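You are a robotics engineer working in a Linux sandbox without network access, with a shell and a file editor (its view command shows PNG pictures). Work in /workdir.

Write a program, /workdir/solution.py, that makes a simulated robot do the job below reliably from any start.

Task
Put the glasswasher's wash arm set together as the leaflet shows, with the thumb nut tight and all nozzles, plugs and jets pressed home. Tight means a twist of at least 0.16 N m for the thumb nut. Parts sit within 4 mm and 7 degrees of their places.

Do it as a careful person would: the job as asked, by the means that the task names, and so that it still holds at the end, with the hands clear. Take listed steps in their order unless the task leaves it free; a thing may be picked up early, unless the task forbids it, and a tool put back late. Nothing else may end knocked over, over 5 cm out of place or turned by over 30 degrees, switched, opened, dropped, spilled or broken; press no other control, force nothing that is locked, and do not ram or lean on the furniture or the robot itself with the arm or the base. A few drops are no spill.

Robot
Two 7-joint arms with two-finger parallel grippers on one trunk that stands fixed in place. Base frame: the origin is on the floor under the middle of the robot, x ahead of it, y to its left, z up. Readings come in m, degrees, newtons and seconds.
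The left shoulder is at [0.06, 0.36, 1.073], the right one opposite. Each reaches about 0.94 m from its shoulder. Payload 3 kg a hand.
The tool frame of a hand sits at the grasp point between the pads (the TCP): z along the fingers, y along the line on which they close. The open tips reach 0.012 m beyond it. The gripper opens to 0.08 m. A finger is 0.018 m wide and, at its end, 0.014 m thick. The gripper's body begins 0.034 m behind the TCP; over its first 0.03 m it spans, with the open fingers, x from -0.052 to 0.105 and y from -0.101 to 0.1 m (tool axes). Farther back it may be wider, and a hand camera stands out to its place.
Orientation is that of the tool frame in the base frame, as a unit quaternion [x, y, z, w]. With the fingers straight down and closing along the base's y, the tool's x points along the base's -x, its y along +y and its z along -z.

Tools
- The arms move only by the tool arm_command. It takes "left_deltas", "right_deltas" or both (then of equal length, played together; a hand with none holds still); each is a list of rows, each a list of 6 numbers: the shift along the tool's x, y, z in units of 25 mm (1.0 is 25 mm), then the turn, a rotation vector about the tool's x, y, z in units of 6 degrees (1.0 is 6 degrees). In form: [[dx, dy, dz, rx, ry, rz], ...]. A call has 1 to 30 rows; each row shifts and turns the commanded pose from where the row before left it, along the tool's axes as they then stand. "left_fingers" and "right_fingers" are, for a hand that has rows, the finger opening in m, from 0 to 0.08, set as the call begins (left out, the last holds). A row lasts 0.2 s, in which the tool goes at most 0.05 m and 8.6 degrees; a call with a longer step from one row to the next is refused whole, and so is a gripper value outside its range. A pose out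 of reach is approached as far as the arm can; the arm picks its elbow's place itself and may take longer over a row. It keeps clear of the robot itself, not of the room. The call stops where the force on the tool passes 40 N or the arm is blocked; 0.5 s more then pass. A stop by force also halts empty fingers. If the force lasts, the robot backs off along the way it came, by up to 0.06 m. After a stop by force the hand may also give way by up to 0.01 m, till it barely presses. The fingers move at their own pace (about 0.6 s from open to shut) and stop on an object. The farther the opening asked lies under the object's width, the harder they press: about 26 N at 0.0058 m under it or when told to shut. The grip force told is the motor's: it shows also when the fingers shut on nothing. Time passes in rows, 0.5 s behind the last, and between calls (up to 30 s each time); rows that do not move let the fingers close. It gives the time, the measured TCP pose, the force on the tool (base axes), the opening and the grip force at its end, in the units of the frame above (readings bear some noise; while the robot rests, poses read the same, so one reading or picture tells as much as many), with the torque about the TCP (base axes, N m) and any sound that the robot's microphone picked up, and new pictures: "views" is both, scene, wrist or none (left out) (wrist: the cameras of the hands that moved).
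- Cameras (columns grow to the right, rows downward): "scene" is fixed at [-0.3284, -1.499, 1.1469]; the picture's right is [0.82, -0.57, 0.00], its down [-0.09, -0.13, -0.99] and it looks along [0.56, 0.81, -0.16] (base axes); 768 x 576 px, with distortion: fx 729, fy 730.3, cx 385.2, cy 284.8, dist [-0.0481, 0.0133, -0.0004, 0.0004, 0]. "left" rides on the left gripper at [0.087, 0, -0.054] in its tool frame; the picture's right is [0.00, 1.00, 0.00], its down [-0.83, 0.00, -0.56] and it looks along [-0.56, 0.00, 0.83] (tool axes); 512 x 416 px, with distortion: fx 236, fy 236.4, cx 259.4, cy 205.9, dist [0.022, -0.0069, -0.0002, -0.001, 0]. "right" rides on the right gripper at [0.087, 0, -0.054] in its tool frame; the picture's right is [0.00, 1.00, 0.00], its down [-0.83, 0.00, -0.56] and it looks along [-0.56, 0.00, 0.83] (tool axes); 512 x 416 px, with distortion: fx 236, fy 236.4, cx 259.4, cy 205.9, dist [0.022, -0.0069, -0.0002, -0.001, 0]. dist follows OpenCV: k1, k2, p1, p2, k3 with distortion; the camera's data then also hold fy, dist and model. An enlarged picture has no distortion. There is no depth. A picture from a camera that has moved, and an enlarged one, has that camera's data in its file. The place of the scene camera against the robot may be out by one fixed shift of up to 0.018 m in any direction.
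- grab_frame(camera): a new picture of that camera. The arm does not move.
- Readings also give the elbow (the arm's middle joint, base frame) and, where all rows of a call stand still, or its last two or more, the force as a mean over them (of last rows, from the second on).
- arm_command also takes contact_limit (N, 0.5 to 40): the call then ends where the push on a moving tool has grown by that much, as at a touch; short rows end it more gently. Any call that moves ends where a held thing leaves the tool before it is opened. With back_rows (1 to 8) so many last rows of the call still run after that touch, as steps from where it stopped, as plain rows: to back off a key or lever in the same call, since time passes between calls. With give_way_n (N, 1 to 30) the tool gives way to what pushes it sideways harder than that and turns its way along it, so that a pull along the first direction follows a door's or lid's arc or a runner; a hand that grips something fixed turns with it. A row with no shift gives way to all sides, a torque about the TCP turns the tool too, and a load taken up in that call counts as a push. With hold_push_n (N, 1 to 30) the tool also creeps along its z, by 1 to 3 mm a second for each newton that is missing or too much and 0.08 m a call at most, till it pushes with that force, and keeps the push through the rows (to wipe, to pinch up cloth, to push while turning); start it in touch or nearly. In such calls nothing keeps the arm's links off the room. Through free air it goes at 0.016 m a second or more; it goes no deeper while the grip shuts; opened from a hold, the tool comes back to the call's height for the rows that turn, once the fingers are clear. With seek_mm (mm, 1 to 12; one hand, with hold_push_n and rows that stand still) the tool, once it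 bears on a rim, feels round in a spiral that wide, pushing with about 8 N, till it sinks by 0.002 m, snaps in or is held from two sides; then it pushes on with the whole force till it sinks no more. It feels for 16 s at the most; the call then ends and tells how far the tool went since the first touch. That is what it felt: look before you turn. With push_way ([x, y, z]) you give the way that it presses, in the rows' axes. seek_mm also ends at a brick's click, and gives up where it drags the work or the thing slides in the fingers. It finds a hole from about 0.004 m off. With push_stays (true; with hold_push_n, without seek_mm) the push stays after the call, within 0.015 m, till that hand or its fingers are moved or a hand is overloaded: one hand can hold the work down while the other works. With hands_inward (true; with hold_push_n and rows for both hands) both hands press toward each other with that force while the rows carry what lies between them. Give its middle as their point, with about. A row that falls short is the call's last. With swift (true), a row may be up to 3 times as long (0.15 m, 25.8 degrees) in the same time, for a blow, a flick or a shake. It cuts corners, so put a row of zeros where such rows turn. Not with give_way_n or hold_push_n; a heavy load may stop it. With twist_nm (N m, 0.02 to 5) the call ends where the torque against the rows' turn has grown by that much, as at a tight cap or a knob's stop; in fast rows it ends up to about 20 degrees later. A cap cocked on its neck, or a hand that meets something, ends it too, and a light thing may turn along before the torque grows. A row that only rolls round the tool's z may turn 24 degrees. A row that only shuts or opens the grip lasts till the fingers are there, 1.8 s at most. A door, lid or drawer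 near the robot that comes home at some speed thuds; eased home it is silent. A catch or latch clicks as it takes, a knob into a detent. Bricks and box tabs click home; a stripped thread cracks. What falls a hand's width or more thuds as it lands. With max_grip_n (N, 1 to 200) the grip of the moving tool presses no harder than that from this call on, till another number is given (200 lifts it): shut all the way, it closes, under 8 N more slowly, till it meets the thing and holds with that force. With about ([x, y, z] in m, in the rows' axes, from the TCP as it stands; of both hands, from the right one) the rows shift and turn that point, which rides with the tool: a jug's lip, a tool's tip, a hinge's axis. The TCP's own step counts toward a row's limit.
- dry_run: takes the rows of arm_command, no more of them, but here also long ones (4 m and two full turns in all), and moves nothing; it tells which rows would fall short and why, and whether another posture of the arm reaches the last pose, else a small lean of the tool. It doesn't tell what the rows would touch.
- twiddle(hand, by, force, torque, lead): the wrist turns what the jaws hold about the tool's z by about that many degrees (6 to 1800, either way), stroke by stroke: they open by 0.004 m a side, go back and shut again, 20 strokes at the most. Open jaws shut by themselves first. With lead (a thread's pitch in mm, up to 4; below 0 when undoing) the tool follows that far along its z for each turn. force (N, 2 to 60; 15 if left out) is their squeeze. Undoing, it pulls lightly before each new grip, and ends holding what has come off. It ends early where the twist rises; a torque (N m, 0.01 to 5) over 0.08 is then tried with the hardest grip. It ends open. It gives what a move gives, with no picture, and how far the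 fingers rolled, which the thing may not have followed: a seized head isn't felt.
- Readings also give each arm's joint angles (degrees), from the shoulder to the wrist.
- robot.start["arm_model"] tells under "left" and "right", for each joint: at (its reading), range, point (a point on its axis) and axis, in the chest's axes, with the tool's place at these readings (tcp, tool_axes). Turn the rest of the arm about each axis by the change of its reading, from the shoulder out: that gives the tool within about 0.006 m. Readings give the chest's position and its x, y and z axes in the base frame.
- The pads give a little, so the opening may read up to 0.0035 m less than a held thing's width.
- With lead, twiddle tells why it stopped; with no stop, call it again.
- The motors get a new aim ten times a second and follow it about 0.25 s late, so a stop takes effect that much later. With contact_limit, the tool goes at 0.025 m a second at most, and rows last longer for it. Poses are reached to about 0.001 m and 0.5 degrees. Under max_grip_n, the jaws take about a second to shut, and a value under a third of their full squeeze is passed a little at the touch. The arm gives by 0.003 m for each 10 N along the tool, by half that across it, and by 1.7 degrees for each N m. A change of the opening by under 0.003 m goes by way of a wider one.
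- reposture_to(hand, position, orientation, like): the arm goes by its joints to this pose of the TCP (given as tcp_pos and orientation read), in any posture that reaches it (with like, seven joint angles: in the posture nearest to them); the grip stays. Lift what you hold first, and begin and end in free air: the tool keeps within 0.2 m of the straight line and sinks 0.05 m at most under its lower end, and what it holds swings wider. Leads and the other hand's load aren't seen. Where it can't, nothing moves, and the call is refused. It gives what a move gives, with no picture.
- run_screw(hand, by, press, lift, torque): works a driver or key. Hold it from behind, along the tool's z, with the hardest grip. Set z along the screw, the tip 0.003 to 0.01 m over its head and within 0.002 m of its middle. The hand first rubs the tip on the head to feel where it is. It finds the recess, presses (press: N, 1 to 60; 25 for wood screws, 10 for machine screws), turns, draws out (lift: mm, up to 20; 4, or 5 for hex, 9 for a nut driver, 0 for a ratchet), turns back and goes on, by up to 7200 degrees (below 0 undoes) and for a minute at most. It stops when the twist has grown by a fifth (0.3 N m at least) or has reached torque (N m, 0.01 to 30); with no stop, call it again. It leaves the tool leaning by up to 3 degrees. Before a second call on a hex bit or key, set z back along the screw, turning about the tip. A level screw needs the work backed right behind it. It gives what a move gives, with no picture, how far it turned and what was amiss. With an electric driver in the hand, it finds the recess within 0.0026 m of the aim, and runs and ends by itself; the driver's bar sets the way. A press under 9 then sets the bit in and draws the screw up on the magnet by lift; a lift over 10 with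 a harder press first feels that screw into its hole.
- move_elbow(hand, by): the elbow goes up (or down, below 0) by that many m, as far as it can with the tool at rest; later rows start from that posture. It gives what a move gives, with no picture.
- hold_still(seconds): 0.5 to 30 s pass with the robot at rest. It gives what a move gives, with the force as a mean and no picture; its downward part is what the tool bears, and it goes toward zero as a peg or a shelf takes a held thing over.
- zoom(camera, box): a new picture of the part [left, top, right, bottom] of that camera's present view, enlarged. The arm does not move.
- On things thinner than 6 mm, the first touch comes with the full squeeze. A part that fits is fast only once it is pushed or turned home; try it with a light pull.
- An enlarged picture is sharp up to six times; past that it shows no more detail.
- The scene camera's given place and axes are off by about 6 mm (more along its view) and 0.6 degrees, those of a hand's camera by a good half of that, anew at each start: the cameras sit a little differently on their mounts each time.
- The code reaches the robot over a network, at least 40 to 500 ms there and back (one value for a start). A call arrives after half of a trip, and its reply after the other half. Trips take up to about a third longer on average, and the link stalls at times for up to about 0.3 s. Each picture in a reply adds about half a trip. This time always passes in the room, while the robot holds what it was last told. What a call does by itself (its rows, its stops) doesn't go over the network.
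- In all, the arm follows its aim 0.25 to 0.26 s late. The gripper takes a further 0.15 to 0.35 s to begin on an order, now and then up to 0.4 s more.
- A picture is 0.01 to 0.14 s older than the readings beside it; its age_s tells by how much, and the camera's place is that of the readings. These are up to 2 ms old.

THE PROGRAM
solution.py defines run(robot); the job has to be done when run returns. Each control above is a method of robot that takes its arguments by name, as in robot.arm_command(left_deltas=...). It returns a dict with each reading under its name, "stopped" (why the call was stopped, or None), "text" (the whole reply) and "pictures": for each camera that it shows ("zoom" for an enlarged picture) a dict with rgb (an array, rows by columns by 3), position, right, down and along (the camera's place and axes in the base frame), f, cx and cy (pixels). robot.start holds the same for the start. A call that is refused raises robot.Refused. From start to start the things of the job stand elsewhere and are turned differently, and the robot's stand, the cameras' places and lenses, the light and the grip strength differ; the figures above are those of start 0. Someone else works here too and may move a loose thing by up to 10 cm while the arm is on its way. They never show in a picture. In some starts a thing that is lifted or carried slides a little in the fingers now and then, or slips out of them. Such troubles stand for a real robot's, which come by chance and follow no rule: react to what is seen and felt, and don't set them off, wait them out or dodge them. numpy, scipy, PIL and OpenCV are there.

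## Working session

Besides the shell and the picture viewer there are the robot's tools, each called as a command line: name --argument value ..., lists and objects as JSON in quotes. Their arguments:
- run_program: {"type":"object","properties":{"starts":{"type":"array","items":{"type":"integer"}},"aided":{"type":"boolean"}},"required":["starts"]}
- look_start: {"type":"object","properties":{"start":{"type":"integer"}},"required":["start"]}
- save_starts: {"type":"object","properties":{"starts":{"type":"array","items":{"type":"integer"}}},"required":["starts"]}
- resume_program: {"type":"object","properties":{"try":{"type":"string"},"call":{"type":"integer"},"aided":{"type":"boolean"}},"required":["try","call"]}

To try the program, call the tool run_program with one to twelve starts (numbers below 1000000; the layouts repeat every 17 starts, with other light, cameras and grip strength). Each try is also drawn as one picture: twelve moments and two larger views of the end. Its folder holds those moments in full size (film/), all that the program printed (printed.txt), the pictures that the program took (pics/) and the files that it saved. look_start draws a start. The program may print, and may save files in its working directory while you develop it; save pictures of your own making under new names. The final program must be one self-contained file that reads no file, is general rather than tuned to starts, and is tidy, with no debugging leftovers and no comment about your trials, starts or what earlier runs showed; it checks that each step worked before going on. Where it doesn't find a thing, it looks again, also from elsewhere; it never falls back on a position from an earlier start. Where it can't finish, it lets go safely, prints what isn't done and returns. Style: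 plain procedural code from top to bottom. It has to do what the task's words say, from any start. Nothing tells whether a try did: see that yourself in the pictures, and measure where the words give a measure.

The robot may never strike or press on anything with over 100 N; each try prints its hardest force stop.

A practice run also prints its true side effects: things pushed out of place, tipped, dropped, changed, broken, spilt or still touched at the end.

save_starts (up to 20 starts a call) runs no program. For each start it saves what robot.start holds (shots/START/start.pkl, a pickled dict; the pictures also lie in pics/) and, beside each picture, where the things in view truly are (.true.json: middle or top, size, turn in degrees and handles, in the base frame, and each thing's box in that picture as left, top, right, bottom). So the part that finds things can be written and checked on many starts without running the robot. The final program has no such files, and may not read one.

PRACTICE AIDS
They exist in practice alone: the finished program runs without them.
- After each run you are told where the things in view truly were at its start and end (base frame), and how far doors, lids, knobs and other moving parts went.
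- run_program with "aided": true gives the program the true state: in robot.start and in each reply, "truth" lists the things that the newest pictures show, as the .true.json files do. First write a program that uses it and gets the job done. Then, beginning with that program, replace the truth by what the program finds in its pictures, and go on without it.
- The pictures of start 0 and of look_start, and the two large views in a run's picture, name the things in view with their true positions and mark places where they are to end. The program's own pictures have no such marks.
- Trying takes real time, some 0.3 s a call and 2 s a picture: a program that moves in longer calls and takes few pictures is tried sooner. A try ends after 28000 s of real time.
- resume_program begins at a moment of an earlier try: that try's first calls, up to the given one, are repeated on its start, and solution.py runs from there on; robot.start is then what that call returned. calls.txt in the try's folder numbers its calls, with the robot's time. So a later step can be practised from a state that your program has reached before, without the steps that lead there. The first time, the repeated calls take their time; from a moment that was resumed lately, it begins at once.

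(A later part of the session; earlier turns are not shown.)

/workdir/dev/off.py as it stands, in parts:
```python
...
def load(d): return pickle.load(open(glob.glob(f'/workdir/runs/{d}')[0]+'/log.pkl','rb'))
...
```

```bash
cd /workdir; cat src/10_base.py src/20_motion.py src/30_camera.py src/35_shapes.py
```

```text
"""Puts the glasswasher's wash arm set together.

Lengths are metres and angles degrees. A pose is a 4 x 4 matrix in the base frame.
"""
import itertools

import cv2
import numpy as np
from scipy.ndimage import binary_fill_holes
from scipy.spatial import KDTree
from scipy.spatial.transform import Rotation

MM = 0.001
HANDS = ("left", "right")
SIDE = {"left": 1, "right": -1}
OTHER = {"left": "right", "right": "left"}
UP = np.array([0.0, 0.0, 1.0])
FINGERS_DOWN = np.diag([-1.0, 1.0, -1.0])

# What is known of the robot and of the bench. run() fills both.
rig = {}
bench = {}


class Trouble(Exception):
    """A step did not work."""


def first(entry):
    return entry[0]


def second(entry):
    return entry[1]


# ---------------------------------------------------------------- geometry

def unit(v):
    v = np.asarray(v, float)
    return v / max(np.linalg.norm(v), 1e-12)


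def turn(axis, degrees):
    return Rotation.from_rotvec(unit(axis) * np.radians(degrees)).as_matrix()


def turn_between(a, b):
    """The least rotation that takes direction a to direction b."""
    axis = np.cross(a, b)
    if np.linalg.norm(axis) < 1e-9:
        axis = np.cross(a, [0.6, 0.64, 0.48])
    return turn(axis, angle_between(a, b))


def angle_between(a, b):
    return np.degrees(np.arccos(np.clip(unit(a) @ unit(b), -1, 1)))


def rotation_vector(rotation):
    return Rotation.from_matrix(rotation).as_rotvec(degrees=True)


def wrap(angle, period=360):
    return (angle + period / 2) % period - period / 2


def bearing(v):
    return np.degrees(np.arctan2(v[1], v[0]))


def level(yaw):
    """The level unit vector with this bearing."""
    return turn(UP, yaw)[:, 0]


def pose(position=(0, 0, 0), rotation=np.eye(3)):
    result = np.eye(4)
    result[:3, :3] = rotation
    result[:3, 3] = position
    return result


def inverse(p):
    return pose(-p[:3, :3].T @ p[:3, 3], p[:3, :3].T)


def apply(p, points):
    return np.asarray(points, float) @ p[:3, :3].T + p[:3, 3]


def shifted(p, by):
    return pose(p[:3, 3] + by, p[:3, :3])


def distance(a, b):
    return np.linalg.norm(a[:3, 3] - b[:3, 3])


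def hand_rotation(yaw=0, pitch=0, roll=0):
    """Fingers down. Yaw is the way the camera faces, and pitch lifts its gaze."""
    return turn(UP, yaw) @ FINGERS_DOWN @ turn([0, 1, 0], -pitch) @ turn([1, 0, 0], roll)


# ---------------------------------------------------------------- moving the arms

def call(control, **arguments):
    reply = getattr(rig["robot"], control)(**arguments)
    if "left_tcp_pos" in reply:
        rig["reading"] = reply
    rig["snaps"] += "snap" in str(reply.get("heard"))
    return reply


def tcp(hand):
    reading = rig["reading"]
    return pose(reading[hand + "_tcp_pos"], Rotation.from_quat(reading[hand + "_orientation"]).as_matrix())


def opening(hand):
    return rig["reading"][hand + "_grip_width"]


def force(hand):
    return np.array(rig["reading"][hand + "_ft_force"])


def shoulder(hand):
    return np.array(rig["reading"]["chest position"]) + [0.06, 0.36 * SIDE[hand], 0]


def stretch(hand, goal):
    """How far the wrist is from the shoulder at this pose. The arm is straight at 0.72 m."""
    wrist = goal[:3, 3] - 0.207 * goal[:3, 2] - shoulder(hand)
    along = wrist @ goal[:3, 2]
    return np.hypot(along, np.linalg.norm(wrist - along * goal[:3, 2]) - 0.088)


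def heading(hand, goal):
    """The hand's yaw, counted through the range of its last joint."""
    quaternion = Rotation.from_matrix(goal[:3, :3] @ FINGERS_DOWN).as_quat()
    middle = bearing(goal[:3, 3] - shoulder(hand)) - 45 * SIDE[hand]
    return middle + wrap(np.degrees(2 * np.arctan2(quaternion[2], quaternion[3])) - middle)


def line(hand, start, goal, pace=0.04, swing=8.0):
    """Poses along the straight way from start to goal, turning the way the wrist can."""
    yaws = [heading(hand, p) for p in (start, goal)]
    leans = [rotation_vector(turn(UP, -yaw) @ p[:3, :3] @ FINGERS_DOWN) for yaw, p in zip(yaws, (start, goal))]
    angle = np.hypot(yaws[1] - yaws[0], np.linalg.norm(leans[1] - leans[0]))
    count = int(np.ceil(max(distance(start, goal) / pace, angle / swing, 1)))
    poses = []
    for share in np.arange(1, count + 1) / count:
        lean = Rotation.from_rotvec(leans[0] + share * (leans[1] - leans[0]), degrees=True).as_matrix()
        rotation = turn(UP, yaws[0] + share * (yaws[1] - yaws[0])) @ lean @ FINGERS_DOWN
        poses.append(pose(start[:3, 3] + share * (goal[:3, 3] - start[:3, 3]), rotation))
    return poses


def path(hand, start, goals, pace=0.04, swing=8.0):
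    poses = [start]
    for goal in goals:
        poses += line(hand, poses[-1], goal, pace, swing)
    return poses


def rows_of(poses):
    steps = [inverse(a) @ b for a, b in zip(poses, poses[1:])]
    return [[*map(float, s[:3, 3] / 0.025), *map(float, rotation_vector(s[:3, :3]) / 6)] for s in steps]


def move(hand, *goals, pace=0.04, swing=8.0, rest=0, fingers=None, **options):
    """Moves the hand in straight lines through the goals. Returns why it stopped early, or None."""
    poses = path(hand, rig["aim"][hand], goals, pace, swing)
    rows = rows_of(poses + [poses[-1]] * rest)
    if fingers is not None:
        options[hand + "_fingers"] = float(np.clip(fingers, 0, 0.08))
    stopped = None
    while rows and not stopped:
        reply = call("arm_command", **{hand + "_deltas": rows[:30]}, **options)
        stopped = reply["stopped"] or ("out of reach" if "out of reach" in reply["text"] else None)
        rows = rows[30:]
    strayed = distance(tcp(hand), poses[-1]) > 6 * MM
    rig["aim"][hand] = tcp(hand) if stopped or strayed or "hold_push_n" in options else poses[-1]
    return stopped


def ease_down(hand, goal, lifts=(12, 8, 4, 0)):
    """Comes down on the goal in steps (mm above it). Each makes up for half the error that the last one left."""
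    for lift in lifts:
        stopped = move(hand, shifted(goal, lift * MM * UP), rest=1)
        if stopped:
            raise Trouble(f"the {hand} hand was stopped on its way down ({stopped})")
        aim, here = rig["aim"][hand], tcp(hand)
        error = np.concatenate([(here - aim)[:3, 3] * [1, 1, 0], rotation_vector(here[:3, :3] @ aim[:3, :3].T)])
        rig["aim"][hand] = nudged(aim, error / 2, np.eye(3))


def push_down(hand, newtons):
    """Presses straight down for a moment."""
    move(hand, rig["aim"][hand], rest=8, hold_push_n=newtons, push_way=[float(v) for v in -tcp(hand)[2, :3]])


def lift_hand(hand, height, **options):
    return move(hand, shifted(rig["aim"][hand], height * UP), pace=0.012, rest=1, **options)


def set_fingers(hand, width, **options):
    move(hand, rig["aim"][hand], fingers=width, **options)
    return opening(hand)


# ---------------------------------------------------------------- cameras

def given_pose(picture):
    axes = np.column_stack([picture["right"], picture["down"], picture["along"]])
    return pose(picture["position"], Rotation.from_matrix(axes).as_matrix())


def view_of(hand, picture):
    """A picture with its camera's corrected pose, the pose of the hand, and the fingers and the load in front of it."""
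    given = given_pose(picture)
    tool, load = given @ inverse(rig["mount"][hand]), load_of(hand)
    in_front = [(fingers_shape(opening(hand)), tool)]
    if load:
        in_front.append((SHAPES[load["kind"]], tool @ load["in hand"]))
    rgb = np.ascontiguousarray(picture["rgb"])
    f, middle = picture["f"], np.array([picture["cx"], picture["cy"]])
    if "dist" in picture:
        lens = np.array([[f, 0, middle[0]], [0, picture["fy"], middle[1]], [0, 0, 1]])
        plain = np.array([[f, 0, middle[0]], [0, f, middle[1]], [0, 0, 1]])
        rgb = cv2.undistort(rgb, lens, np.array(picture["dist"], float), None, plain)
    return {"hand": hand, "rgb": rgb, "f": f, "middle": middle, "camera": given @ rig["correction"][hand],
            "tool": tool, "in front": in_front}


def camera_at(hand, tool):
    return tool @ rig["mount"][hand] @ rig["correction"][hand]


def project(view, points):
    local = apply(inverse(view["camera"]), points)
    return local[..., :2] / np.maximum(local[..., 2:], 0.01) * view["f"] + view["middle"]


def rays(view, pixels):
    flat = (np.asarray(pixels, float) - view["middle"]) / view["f"]
    return np.concatenate([flat, np.ones_like(flat[..., :1])], axis=-1) @ view["camera"][:3, :3].T


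def at_height(view, pixels, z):
    origin, ray = view["camera"][:3, 3], rays(view, pixels)
    return origin + ray * ((z - origin[2]) / np.minimum(ray[..., 2:], -1e-3))


def look(hand, points, margin=0.01):
    """An enlarged picture that takes in these points and a margin round them."""
    lens = rig["lens"][hand]
    size = np.array(lens["rgb"].shape[1::-1], float)
    local = apply(inverse(camera_at(hand, tcp(hand))), np.reshape(points, (-1, 3)))
    depth = np.maximum(local[:, 2:], 0.03)
    pixels = local[:, :2] / depth * lens["f"] + [lens["cx"], lens["cy"]]
    spare = margin / depth * lens["f"]
    low = np.clip((pixels - spare).min(axis=0), 0, size)
    high = np.clip((pixels + spare).max(axis=0), 0, size)
    half = size * np.clip(((high - low) / size).max(), 1 / 6, 1) / 2
    middle = np.clip((low + high) / 2, half, size - half)
    box = [int(round(v)) for v in (*(middle - half), *(middle + half))]
    return view_of(hand, call("zoom", camera=hand, box=box)["pictures"]["zoom"])


def look_over(hand):
    """The part of the camera's field that the fingers leave free, pieced together from enlargements."""
    lens = rig["lens"][hand]
    height, width = lens["rgb"].shape[:2]
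    across, down = int(0.42 * width), int(0.42 * height)
    tiles = []
    for left, top in itertools.product((width // 2 - across + 2, width // 2 - 2), (0, down - 4)):
        box = [left, top, left + across, top + down]
        tiles.append(view_of(hand, call("zoom", camera=hand, box=box)["pictures"]["zoom"]))
    whole = dict(tiles[0], rgb=np.zeros((int(1.95 * height), int(1.96 * width), 3), np.float32))
    for tile in tiles:
        scale = whole["f"] / tile["f"]
        placing = np.column_stack([scale * np.eye(2), whole["middle"] - scale * tile["middle"]])
        size = whole["rgb"].shape[1::-1]
        piece = cv2.warpAffine(tile["rgb"], placing, size, borderMode=cv2.BORDER_REPLICATE).astype(np.float32)
        covered = cv2.warpAffine(np.ones(tile["rgb"].shape[:2], np.uint8), placing, size, flags=cv2.INTER_NEAREST) > 0
        shared = covered & (whole["rgb"].min(axis=-1) > 10)
        gain = np.median(whole["rgb"][shared] / (piece[shared] + 0.5)) if shared.any() else 1
        whole["rgb"][covered] = gain * piece[covered]
    return dict(whole, rgb=np.uint8(whole["rgb"].round().clip(0, 255)))


def look_wide(hand):
    return view_of(hand, call("grab_frame", camera=hand)["pictures"][hand])


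def calibrate(hand):
    """Finds the camera's colour cast, and how it really sits on the hand from the way it sees the open fingers."""
    lens = rig["lens"][hand] = call("grab_frame", camera=hand)["pictures"][hand]
    mount = rig["mount"][hand] = inverse(tcp(hand)) @ given_pose(lens)
    rig["correction"][hand] = np.eye(4)
    colours = np.float32(lens["rgb"]).reshape(-1, 3)
    greys = colours[(colours.max(axis=1) < 250) & (colours.min(axis=1) > np.maximum(0.7 * colours.max(axis=1), 40))]
    rig["white"][hand] = np.median(greys.mean(axis=1, keepdims=True) / greys, axis=0)
    fingers = dict(fingers_shape(opening(hand)), boxes=[])
    views = []
    for edges in np.split(fingers["lines"], 2):
        view = look(hand, apply(tcp(hand), edges), 10 * MM)
        views.append({"rgb": view["rgb"], "f": view["f"], "middle": view["middle"], "camera": mount, "in front": []})
    seen, support = fit(fingers, np.eye(4), views, (9, 9, 16), 0.5, mount[:3, :3])
    rig["correction"][hand] = inverse(seen @ mount) @ mount
    return support > 0.6


# ---------------------------------------------------------------- the shapes of things (mm)

def make_shape(profile=(), rims=(), lines=(), boxes=(), holes=()):
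    """A shape in its own frame: z is up and the origin is in the middle of its underside.

    profile: (radius, z) of a turned body; boxes: (low corner, high corner); holes: (x, radius, floor z).
    Its visible edges are the profile's outline, rims (x, radius, z) and lines (one end, other end).
    """
    parts = {"profile": profile, "rims": rims, "lines": lines, "boxes": boxes, "holes": holes}
    return {name: np.array(value, float) * MM for name, value in parts.items()}


def on_both_fingers(points, width):
    one = np.array(points) + [0, width / 2 / MM, 0]
    return np.concatenate([one, one * [1, -1, 1]])


def finger_blocks(width):
    """Boxes round the two fingers (tool frame) when they are this far apart."""
    blocks = [[(-9.5, -1, -7.5), (9.5, 15, 12)], [(-10.5, 8, -15), (10.5, 21, -7)], [(-11, 11, -34), (11, 27, -15)]]
    return np.sort(on_both_fingers(blocks, width), axis=1)


def fingers_shape(width):
    """The two fingers, with the edges of theirs that the hand's camera sees."""
    edges = [[(6.50, -1.26, 10.59), (6.51, 8.06, 10.84)], [(9.11, 9.41, 6.17), (9.11, 9.47, -6.02)],
             [(8.55, 8.00, -6.87), (-8.55, 7.99, -6.90)], [(-9.30, 7.59, -6.10), (-9.30, 0.50, -5.91)],
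             [(-8.86, 0.22, -5.83), (-8.64, 0.05, -0.27)], [(-8.92, 8.41, -7.32), (-10.05, 16.38, -21.19)],
             [(9.05, 16.10, -7.34), (10.42, 23.65, -20.71)]]
    return make_shape(lines=on_both_fingers(edges, width), boxes=finger_blocks(width))


def turned_shape(profile, rims, bore=None):
    return make_shape(profile, [(0, radius, z) for radius, z in rims], holes=[(0, bore, -1)] if bore else ())


def peg_shape(stem, shoulder, head, crown, height, dot=None):
    """A head on a stem, given by their radii and the heights where the head begins and ends."""
    profile = [(stem - 1.2, 0), (stem, 1.2), (stem, shoulder), (head, shoulder + 0.01), (head, height - 3), (crown, height)]
    return turned_shape(profile, profile[:2] + profile[3:] + ([(dot, height)] if dot else []))


def bar_shape(length, width, height, holes, saddle=False):
    """An arm along x. Its holes are (distance from the middle, radius) on either side of the bore."""
    low, high = (-length / 2, -width / 2, 0), (length / 2, width / 2, height)
    corners = [np.where(choice, high, low) for choice in itertools.product((0, 1), repeat=3)]
    lines = [(corners[i], corners[i + k]) for i in range(8) for k in (1, 2, 4) if not i & k]
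    boxes = [(low, high)]
    for side in (-1, 1) if saddle else ():
        cheek = [(11.7 * side, 16.01), (11.7 * side, 22.7), (15.8 * side, 27.2), (16.4 * side, 27.2), (16.4 * side, 16.01)]
        lines += [((x, -12, z), (x, 12, z)) for x, z in cheek[:2] + cheek[3:]]
        lines += [((a[0], y, a[1]), (b[0], y, b[1])) for y in (-12, 12) for a, b in zip(cheek, cheek[1:])]
        boxes += [np.sort([(inner * side, -12, 16), (16.4 * side, 12, top)], axis=0) for inner, top in ((11.7, 22.7), (14.8, 25.8))]
    holes = [(0, 7.4, -1)] + [(side * x, radius, 4) for side in (-1, 1) for x, radius in holes]
    return make_shape(rims=[(x, radius, height) for x, radius, _ in holes], lines=lines, boxes=boxes, holes=holes)


SPINDLE = [(7, 34.01), (7, 79), (5.7, 81), (3.7, 81.01), (3.7, 92.6), (2.95, 94)]
SHAPES = {
    "hub": turned_shape([(78, 0), (78, 3), (71.5, 12), (20.3, 12.01), (20.3, 30), (18, 34), *SPINDLE],
                        [(78, 3), (71.5, 12), (20.3, 12.02), (18, 34), (7, 34.02), (5.7, 81), (2.95, 94)]),
    "spindle": turned_shape(SPINDLE, [(5.7, 81), (2.95, 94)]),
    "strainer": turned_shape([(28.8, 0), (28.8, 20)], [(28.8, 0), (28.8, 20), (22.7, 20)], 20.6),
    "ring": turned_shape([(14.9, 0), (14.9, 8)], [(14.9, 0), (14.9, 8), (7.45, 7)], 7.45),
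    "wash arm": bar_shape(292, 32, 16, [(40, 4.7), (69, 4.7), (98, 4.7), (130, 7.15)], saddle=True),
    "rinse arm": bar_shape(244, 21.6, 14, [(58, 3.8), (108, 3.8)]),
    "nut": turned_shape([(10.8, 0), (10.8, 16), (16.6, 16.01), (16.6, 25.8), (14.5, 28)],
                        [(10.8, 0), (16.6, 16.02), (16.6, 25.8), (14.5, 28)]),
    "nozzle": peg_shape(4.5, 10, 7.5, 5.7, 25, 2.95),
    "plug": peg_shape(6.9, 10, 11, 9.4, 23),
    "jet": peg_shape(3.5, 9, 6.1, 4.1, 23, 1.15),
}
COUNTS = {"hub": 1, "wash arm": 1, "rinse arm": 1, "strainer": 1, "nozzle": 6, "plug": 2, "jet": 4, "nut": 1, "ring": 2}
PEGS = ("nozzle", "plug", "jet")
ARMS = ("wash arm", "rinse arm")

# The leaflet: what goes on the spindle, with the height of its seat, and then which holes of which arm the pegs take.
STACK = (("strainer", 12), ("ring", 34), ("wash arm", 42), ("rinse arm", 58), ("ring", 72), ("nut", 81))
HOLES = {"nozzle": ("wash arm", (40, 69, 98)), "plug": ("wash arm", (130,)), "jet": ("rinse arm", (58, 108))}
SPINDLE_SHOULDER = 81 * MM
SPINDLE_TOP = 94 * MM
```

```bash
cd /workdir; cat > dev/a12.py <<'E'
import pickle,glob,numpy as np
np.set_printoptions(precision=2,suppress=True,linewidth=170)
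R={}
for f in sorted(glob.glob('/workdir/runs/012_start*/res.pkl')):
    r=pickle.load(open(f,'rb'))
    print(f,r['hand'],r['base'][:3,3],r['base'][:3,2])
    for nm in 'ABCDE':
        o=[x for x in r['out'] if x[0]==nm]
        e1=np.array([x[2] for x in o]); e2=np.array([x[3] for x in o])
        print(' ',nm,'e1 mean',e1.mean(0),'sd',e1.std(0),' e2 mean',e2.mean(0)[:3],'sd',e2.std(0)[:3])
        R.setdefault(nm,[]).append((e1,e2))
    print('  e3',np.array([x[4] for x in r['out'] if x[0]=='A']).ravel())
for nm in R:
    e1=np.vstack([a for a,b in R[nm]]); e2=np.vstack([b for a,b in R[nm]])
    print(nm,'rms xy e1 %.2f e2 %.2f'%(np.sqrt((e1[:,:2]**2).sum(1).mean()),np.sqrt((e2[:,:2]**2).sum(1).mean())),'max',np.hypot(*e1[:,:2].T).max(),np.hypot(*e2[:,:2].T).max(),'rot',np.sqrt((e1[:,3:]**2).mean(0)))
E
python3 dev/a12.py; for s in 0 1 2 3 4 5; do tail -3 runs/012_start$s/log.txt | cut -c1-400; done
```

```text
/workdir/runs/012_start0/res.pkl left [ 0.58 -0.07  0.93] [ 0.  0. -1.]
  A e1 mean [ 0.01  0.34  2.52  0.01 -0.15 -0.12] sd [0.49 0.64 1.19 0.09 0.15 0.19]  e2 mean [-0.33  0.42  2.58] sd [0.48 0.75 1.43]
  B e1 mean [ 0.31 -0.17  3.26 -0.   -0.12 -0.12] sd [0.26 0.49 1.63 0.09 0.17 0.19]  e2 mean [-0.27 -0.09  2.62] sd [0.26 0.7  1.28]
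  C e1 mean [-0.14 -0.18  3.48  0.08 -0.11 -0.05] sd [0.3  0.75 1.56 0.16 0.07 0.22]  e2 mean [-0.32 -0.12  3.32] sd [0.33 0.43 1.55]
  D e1 mean [ 0.05 -0.02  3.88 -0.13 -0.02  0.14] sd [0.32 0.56 1.41 0.17 0.14 0.12]  e2 mean [-0.15 -0.12  3.78] sd [0.3  0.62 1.45]
  E e1 mean [-0.58  0.31  3.3  -0.08 -0.12 -0.1 ] sd [0.56 0.57 1.7  0.16 0.12 0.23]  e2 mean [0.26 0.23 2.04] sd [0.54 0.8  1.79]
  e3 [ 0.28  0.53  0.15 -0.19  0.54 -0.23  0.09  0.32 -0.26  0.23  0.62  0.14  0.07  0.35 -0.02]
/workdir/runs/012_start1/res.pkl left [0.61 0.01 0.93] [ 0.03  0.21 -0.98]
  A e1 mean [-0.19 -0.58 -1.42 -0.1  -0.03  0.05] sd [0.38 0.24 0.97 0.08 0.07 0.11]  e2 mean [-0.25 -0.6  -1.62] sd [0.35 0.35 1.1 ]
  B e1 mean [-0.18 -0.56 -1.04 -0.1  -0.03  0.05] sd [0.5  0.26 0.93 0.08 0.07 0.11]  e2 mean [-0.12 -0.66 -1.34] sd [0.53 0.29 1.22]
  C e1 mean [ 0.03 -0.21 -1.44 -0.16 -0.02  0.04] sd [0.42 0.34 0.94 0.24 0.13 0.1 ]  e2 mean [-0.09 -0.63 -1.48] sd [0.44 0.41 1.2 ]
  D e1 mean [-0.07 -0.26 -1.22 -0.02  0.04 -0.02] sd [0.4  0.42 0.96 0.05 0.26 0.16]  e2 mean [ 0.09  0.14 -1.7 ] sd [0.63 0.42 0.93]
  E e1 mean [-0.55  0.05 -1.4  -0.04  0.08  0.06] sd [0.28 0.44 1.21 0.06 0.09 0.1 ]  e2 mean [-0.27 -0.15 -2.  ] sd [0.24 0.54 0.64]
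  e3 [ 0.08 -0.32  0.71  0.19 -0.8   0.35  0.26 -0.75  0.34  0.45 -0.64  0.72  0.53 -0.74  0.61]
/workdir/runs/012_start2/res.pkl left [ 0.56 -0.04  0.93] [ 0.  0. -1.]
  A e1 mean [-0.01 -0.11  2.46 -0.06 -0.08  0.04] sd [0.25 0.37 1.48 0.16 0.08 0.2 ]  e2 mean [ 0.17 -0.17  2.34] sd [0.21 0.24 1.65]
  B e1 mean [ 0.01 -0.38  2.72 -0.06 -0.08 -0.01] sd [0.27 0.24 1.32 0.16 0.08 0.19]  e2 mean [-0.19 -0.46  3.3 ] sd [0.19 0.45 1.51]
  C e1 mean [ 0.42  0.06  2.86  0.13  0.16 -0.1 ] sd [0.19 0.45 1.38 0.09 0.13 0.14]  e2 mean [-0.06 -0.38  3.02] sd [0.17 0.38 1.26]
  D e1 mean [ 0.21 -0.22  3.3  -0.07 -0.01  0.09] sd [0.42 0.6  1.34 0.16 0.21 0.1 ]  e2 mean [ 0.27 -0.14  3.3 ] sd [0.51 0.44 1.21]
  E e1 mean [ 0.29 -0.16  2.86  0.01 -0.07 -0.02] sd [0.64 0.56 1.46 0.08 0.09 0.24]  e2 mean [0.37 0.06 3.06] sd [0.51 0.54 1.47]
  e3 [ 0.16 -0.24  0.14 -0.19  0.04  0.14  0.18 -0.14  0.3   0.05 -0.07  0.3   0.35 -0.28  0.04]
/workdir/runs/012_start3/res.pkl left [ 0.51 -0.06  0.93] [-0.06  0.2  -0.98]
  A e1 mean [-0.23 -0.15 -1.56 -0.2  -0.11  0.04] sd [0.32 0.45 1.29 0.14 0.13 0.08]  e2 mean [-0.05 -0.37 -1.9 ] sd [0.35 0.26 1.29]
  B e1 mean [-0.3  -0.29 -2.22 -0.16 -0.05  0.06] sd [0.4  0.66 1.4  0.14 0.15 0.07]  e2 mean [-0.26 -0.43 -2.46] sd [0.16 0.31 1.36]
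  C e1 mean [-0.11 -0.63 -2.46 -0.27 -0.08 -0.  ] sd [0.27 0.37 1.24 0.13 0.18 0.08]  e2 mean [-0.15 -0.57 -2.5 ] sd [0.34 0.29 1.56]
  D e1 mean [-0.17  0.06 -2.28  0.08  0.03  0.01] sd [0.08 0.45 1.45 0.15 0.13 0.06]  e2 mean [-0.01 -0.08 -2.52] sd [0.27 0.24 1.34]
  E e1 mean [-0.35 -0.09 -2.56 -0.16 -0.02  0.03] sd [0.81 0.41 1.56 0.16 0.16 0.05]  e2 mean [-0.09 -0.13 -2.62] sd [0.61 0.33 1.19]
  e3 [-0.04 -0.2   0.29  0.06  0.18  0.16 -0.03  0.06  0.09  0.25 -0.12  0.3   0.42 -0.25  0.35]
/workdir/runs/012_start4/res.pkl right [ 0.61 -0.01  0.93] [ 0.  0. -1.]
  A e1 mean [ 0.48  0.24  1.9  -0.05 -0.05 -0.07] sd [0.3  0.51 1.76 0.11 0.04 0.06]  e2 mean [0.32 0.02 1.98] sd [0.37 0.38 1.09]
  B e1 mean [-0.12  0.6   2.46 -0.06  0.   -0.07] sd [0.35 0.36 1.42 0.12 0.05 0.06]  e2 mean [-0.12  0.84  2.26] sd [0.33 0.52 1.45]
  C e1 mean [ 0.14  0.31  2.54  0.07  0.16 -0.03] sd [0.41 0.54 1.59 0.14 0.13 0.2 ]  e2 mean [-0.24  0.03  2.44] sd [0.21 0.15 1.28]
  D e1 mean [ 0.22 -0.18  2.38  0.02  0.02 -0.05] sd [0.2  0.33 1.5  0.23 0.16 0.13]  e2 mean [-0.08  0.62  2.72] sd [0.29 0.35 1.84]
  E e1 mean [ 0.09  0.47  2.74 -0.07 -0.06 -0.03] sd [0.49 0.71 1.55 0.13 0.13 0.1 ]  e2 mean [0.35 0.15 2.6 ] sd [0.48 0.11 1.47]
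  e3 [ 0.02 -0.19  0.02 -0.15  0.14  0.14 -0.38  0.01  0.02 -0.27 -0.08 -0.37 -0.49  0.03  0.24]
/workdir/runs/012_start5/res.pkl left [0.51 0.07 0.93] [-0.09  0.19 -0.98]
  A e1 mean [ 0.07  0.09 -1.34 -0.02  0.05  0.15] sd [0.48 0.54 0.77 0.11 0.07 0.09]  e2 mean [-0.25 -0.27 -1.44] sd [0.47 0.56 0.88]
  B e1 mean [-0.18 -0.44 -1.56 -0.02  0.05  0.15] sd [0.38 0.83 0.83 0.11 0.07 0.09]  e2 mean [ 0.12 -0.48 -1.9 ] sd [0.5  0.46 0.79]
  C e1 mean [ 0.1  -0.8  -1.72  0.03  0.04  0.16] sd [0.33 0.42 1.03 0.16 0.07 0.08]  e2 mean [ 0.18 -0.96 -1.56] sd [0.35 0.39 0.64]
  D e1 mean [-0.07 -0.61 -1.64 -0.03  0.04 -0.1 ] sd [0.17 0.42 0.83 0.17 0.12 0.17]  e2 mean [-0.25 -0.09 -2.08] sd [0.65 0.66 0.62]
  E e1 mean [-0.69 -0.02 -1.44 -0.11 -0.    0.1 ] sd [0.26 0.83 1.19 0.14 0.1  0.13]  e2 mean [-0.23 -0.18 -1.66] sd [0.37 0.6  0.89]
  e3 [ 0.15 -0.24  1.36 -0.2   0.01  1.33 -0.22 -0.07  1.25 -0.07 -0.42  1.64 -0.04 -0.13  1.11]
A rms xy e1 0.72 e2 0.74 max 1.0538635307651298 1.5400807865318056 rot [0.15 0.13 0.16]
B rms xy e1 0.80 e2 0.83 max 2.050825596020854 1.5172986386937937 rot [0.15 0.13 0.16]
C rms xy e1 0.77 e2 0.75 max 1.4480097778049021 1.3697727083869722 rot [0.22 0.17 0.17]
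D rms xy e1 0.65 e2 0.74 max 1.106331159136765 1.1997416022141147 rot [0.18 0.18 0.15]
E rms xy e1 0.97 e2 0.78 max 1.7794437671205159 1.3185372589244804 rot [0.16 0.14 0.17]
#94 t=183.2  n=18 | l p[332.4, 470.6, 1073.3] F[1.0, 0.5, 0.5] T[0.01, -0.01, -0.03] w80.0 g0.0 q[8, -54, -27, 159, -22, 73, -1] 
#95 t=188.6 reposture_to hand=left position=(0.33, 0.47, 1.07) orientation=(0.0, 1.0, 0.0, 0.0) like=(120, 50, -130, 140, 0, 60) | l p[330.2, 470.2, 1070.0] F[-0.3, 0.2, 0.3] T[0.01, 0.0, 0.0] w80.0 g0.0 q[111, 63, -141, 158, 35, 80, -55] 
#96 t=194.5 reposture_to hand=left position=(0.33, 0.47, 1.07) orientation=(0.0, 1.0, 0.0, 0.0) like=(0, -36, 0, 150, 0, 65) | l p[330.1, 469.7, 1069.9] F[-0.5, 0.0, -0.2] T[0.01, -0.01, 0.05] w80.0 g0.1 q[-10, -50, -12, 161, -9, 69, -14] 
#94 t=186.5  n=17 | l p[330.0, 467.7, 1068.3] F[0.0, 0.2, 0.0] T[0.01, 0.01, 0.04] w79.9 g0.1 q[-9, -50, -12, 161, -10, 69, -13] 
#95 t=192.7 reposture_to hand=left position=(0.33, 0.47, 1.07) orientation=(0.0, 1.0, 0.0, 0.0) like=(120, 50, -130, 140, 0, 60) | l p[330.2, 470.3, 1069.7] F[-0.7, -0.9, 0.3] T[0.02, 0.02, -0.01] w79.9 g0.0 q[111, 63, -140, 158, 35, 81, -55] 
#96 t=198.6 reposture_to hand=left position=(0.33, 0.47, 1.07) orientation=(0.0, 1.0, 0.0, 0.0) like=(0, -36, 0, 150, 0, 65) | l p[330.4, 470.1, 1069.9] F[0.5, 0.7, -1.2] T[-0.01, 0.02, -0.01] w79.9 g0.1 q[-10, -50, -12, 160, -9, 69, -14] 
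#94 t=151.9  n=23 | l p[332.2, 470.7, 1073.2] F[-0.9, -0.1, 0.0] T[0.02, 0.0, 0.0] w80.0 g0.1 q[-10, -49, -11, 160, -8, 69, -14] 
#95 t=157.3 reposture_to hand=left position=(0.33, 0.47, 1.07) orientation=(0.0, 1.0, 0.0, 0.0) like=(120, 50, -130, 140, 0, 60) | l p[329.7, 470.6, 1069.6] F[0.4, -0.4, 1.0] T[0.0, -0.02, 0.0] w80.0 g0.0 q[111, 63, -140, 158, 35, 81, -55] 
#96 t=162.8 reposture_to hand=left position=(0.33, 0.47, 1.07) orientation=(0.0, 1.0, 0.0, 0.0) like=(0, -36, 0, 150, 0, 65) | l p[329.9, 469.8, 1070.2] F[0.7, -0.5, -0.2] T[-0.02, 0.02, -0.02] w80.0 g0.0 q[-10, -50, -11, 160, -9, 69, -14] 
#94 t=164.9  n=18 | l p[331.1, 469.0, 1064.8] F[-0.5, 0.1, 0.5] T[0.0, 0.01, 0.0] w80.0 g0.0 q[-9, -50, -12, 161, -10, 68, -13] 
#95 t=171.5 reposture_to hand=left position=(0.33, 0.47, 1.07) orientation=(0.0, 1.0, 0.0, 0.0) like=(120, 50, -130, 140, 0, 60) | l p[329.8, 470.1, 1070.3] F[0.3, 0.0, -0.5] T[0.0, 0.01, -0.01] w80.0 g0.0 q[111, 63, -140, 158, 35, 81, -55] 
#96 t=177.3 reposture_to hand=left position=(0.33, 0.47, 1.07) orientation=(0.0, 1.0, 0.0, 0.0) like=(0, -36, 0, 150, 0, 65) | l p[329.6, 469.8, 1070.2] F[0.5, -0.5, -0.6] T[-0.01, 0.02, 0.01] w80.0 g0.1 q[-10, -50, -11, 160, -9, 69, -14] 
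#94 t=195.5  n=17 | r p[327.8, -468.5, 1074.5] F[0.4, -0.1, -0.3] T[-0.03, -0.01, -0.01] w80.1 g0.0 q[-15, -50, -6, 160, -5, 69, -18] 
#95 t=201.9 reposture_to hand=right position=(0.33, -0.47, 1.07) orientation=(0.0, 1.0, 0.0, 0.0) like=(-120, 50, 130, 140, 0, 60) | r p[329.7, -470.0, 1070.2] F[-0.5, -0.9, 0.2] T[-0.01, 0.02, -0.03] w80.1 g0.1 q[-157, 62, 142, 158, -33, 80, 9] 
#96 t=208.3 reposture_to hand=right position=(0.33, -0.47, 1.07) orientation=(0.0, 1.0, 0.0, 0.0) like=(0, -36, 0, 150, 0, 65) | r p[330.2, -469.9, 1070.0] F[-0.5, -0.7, -0.1] T[-0.01, 0.04, 0.01] w80.1 g0.0 q[-10, -50, -11, 160, -9, 69, -14] 
#94 t=177.1  n=15 | l p[332.4, 469.6, 1065.7] F[-0.8, -0.3, -0.2] T[0.01, -0.01, -0.01] w80.4 g0.1 q[-7, -49, -14, 161, -11, 68, -12] 
#95 t=183.8 reposture_to hand=left position=(0.33, 0.47, 1.07) orientation=(0.0, 1.0, 0.0, 0.0) like=(120, 50, -130, 140, 0, 60) | l p[330.4, 469.9, 1069.7] F[0.4, 0.3, 0.6] T[0.01, -0.02, 0.01] w80.4 g0.0 q[111, 63, -140, 158, 35, 81, -55] 
#96 t=189.8 reposture_to hand=left position=(0.33, 0.47, 1.07) orientation=(0.0, 1.0, 0.0, 0.0) like=(0, -36, 0, 150, 0, 65) | l p[330.1, 470.4, 1069.8] F[0.5, -0.1, 0.3] T[-0.01, 0.02, -0.03] w80.4 g0.1 q[-10, -50, -12, 160, -9, 69, -14] 
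```

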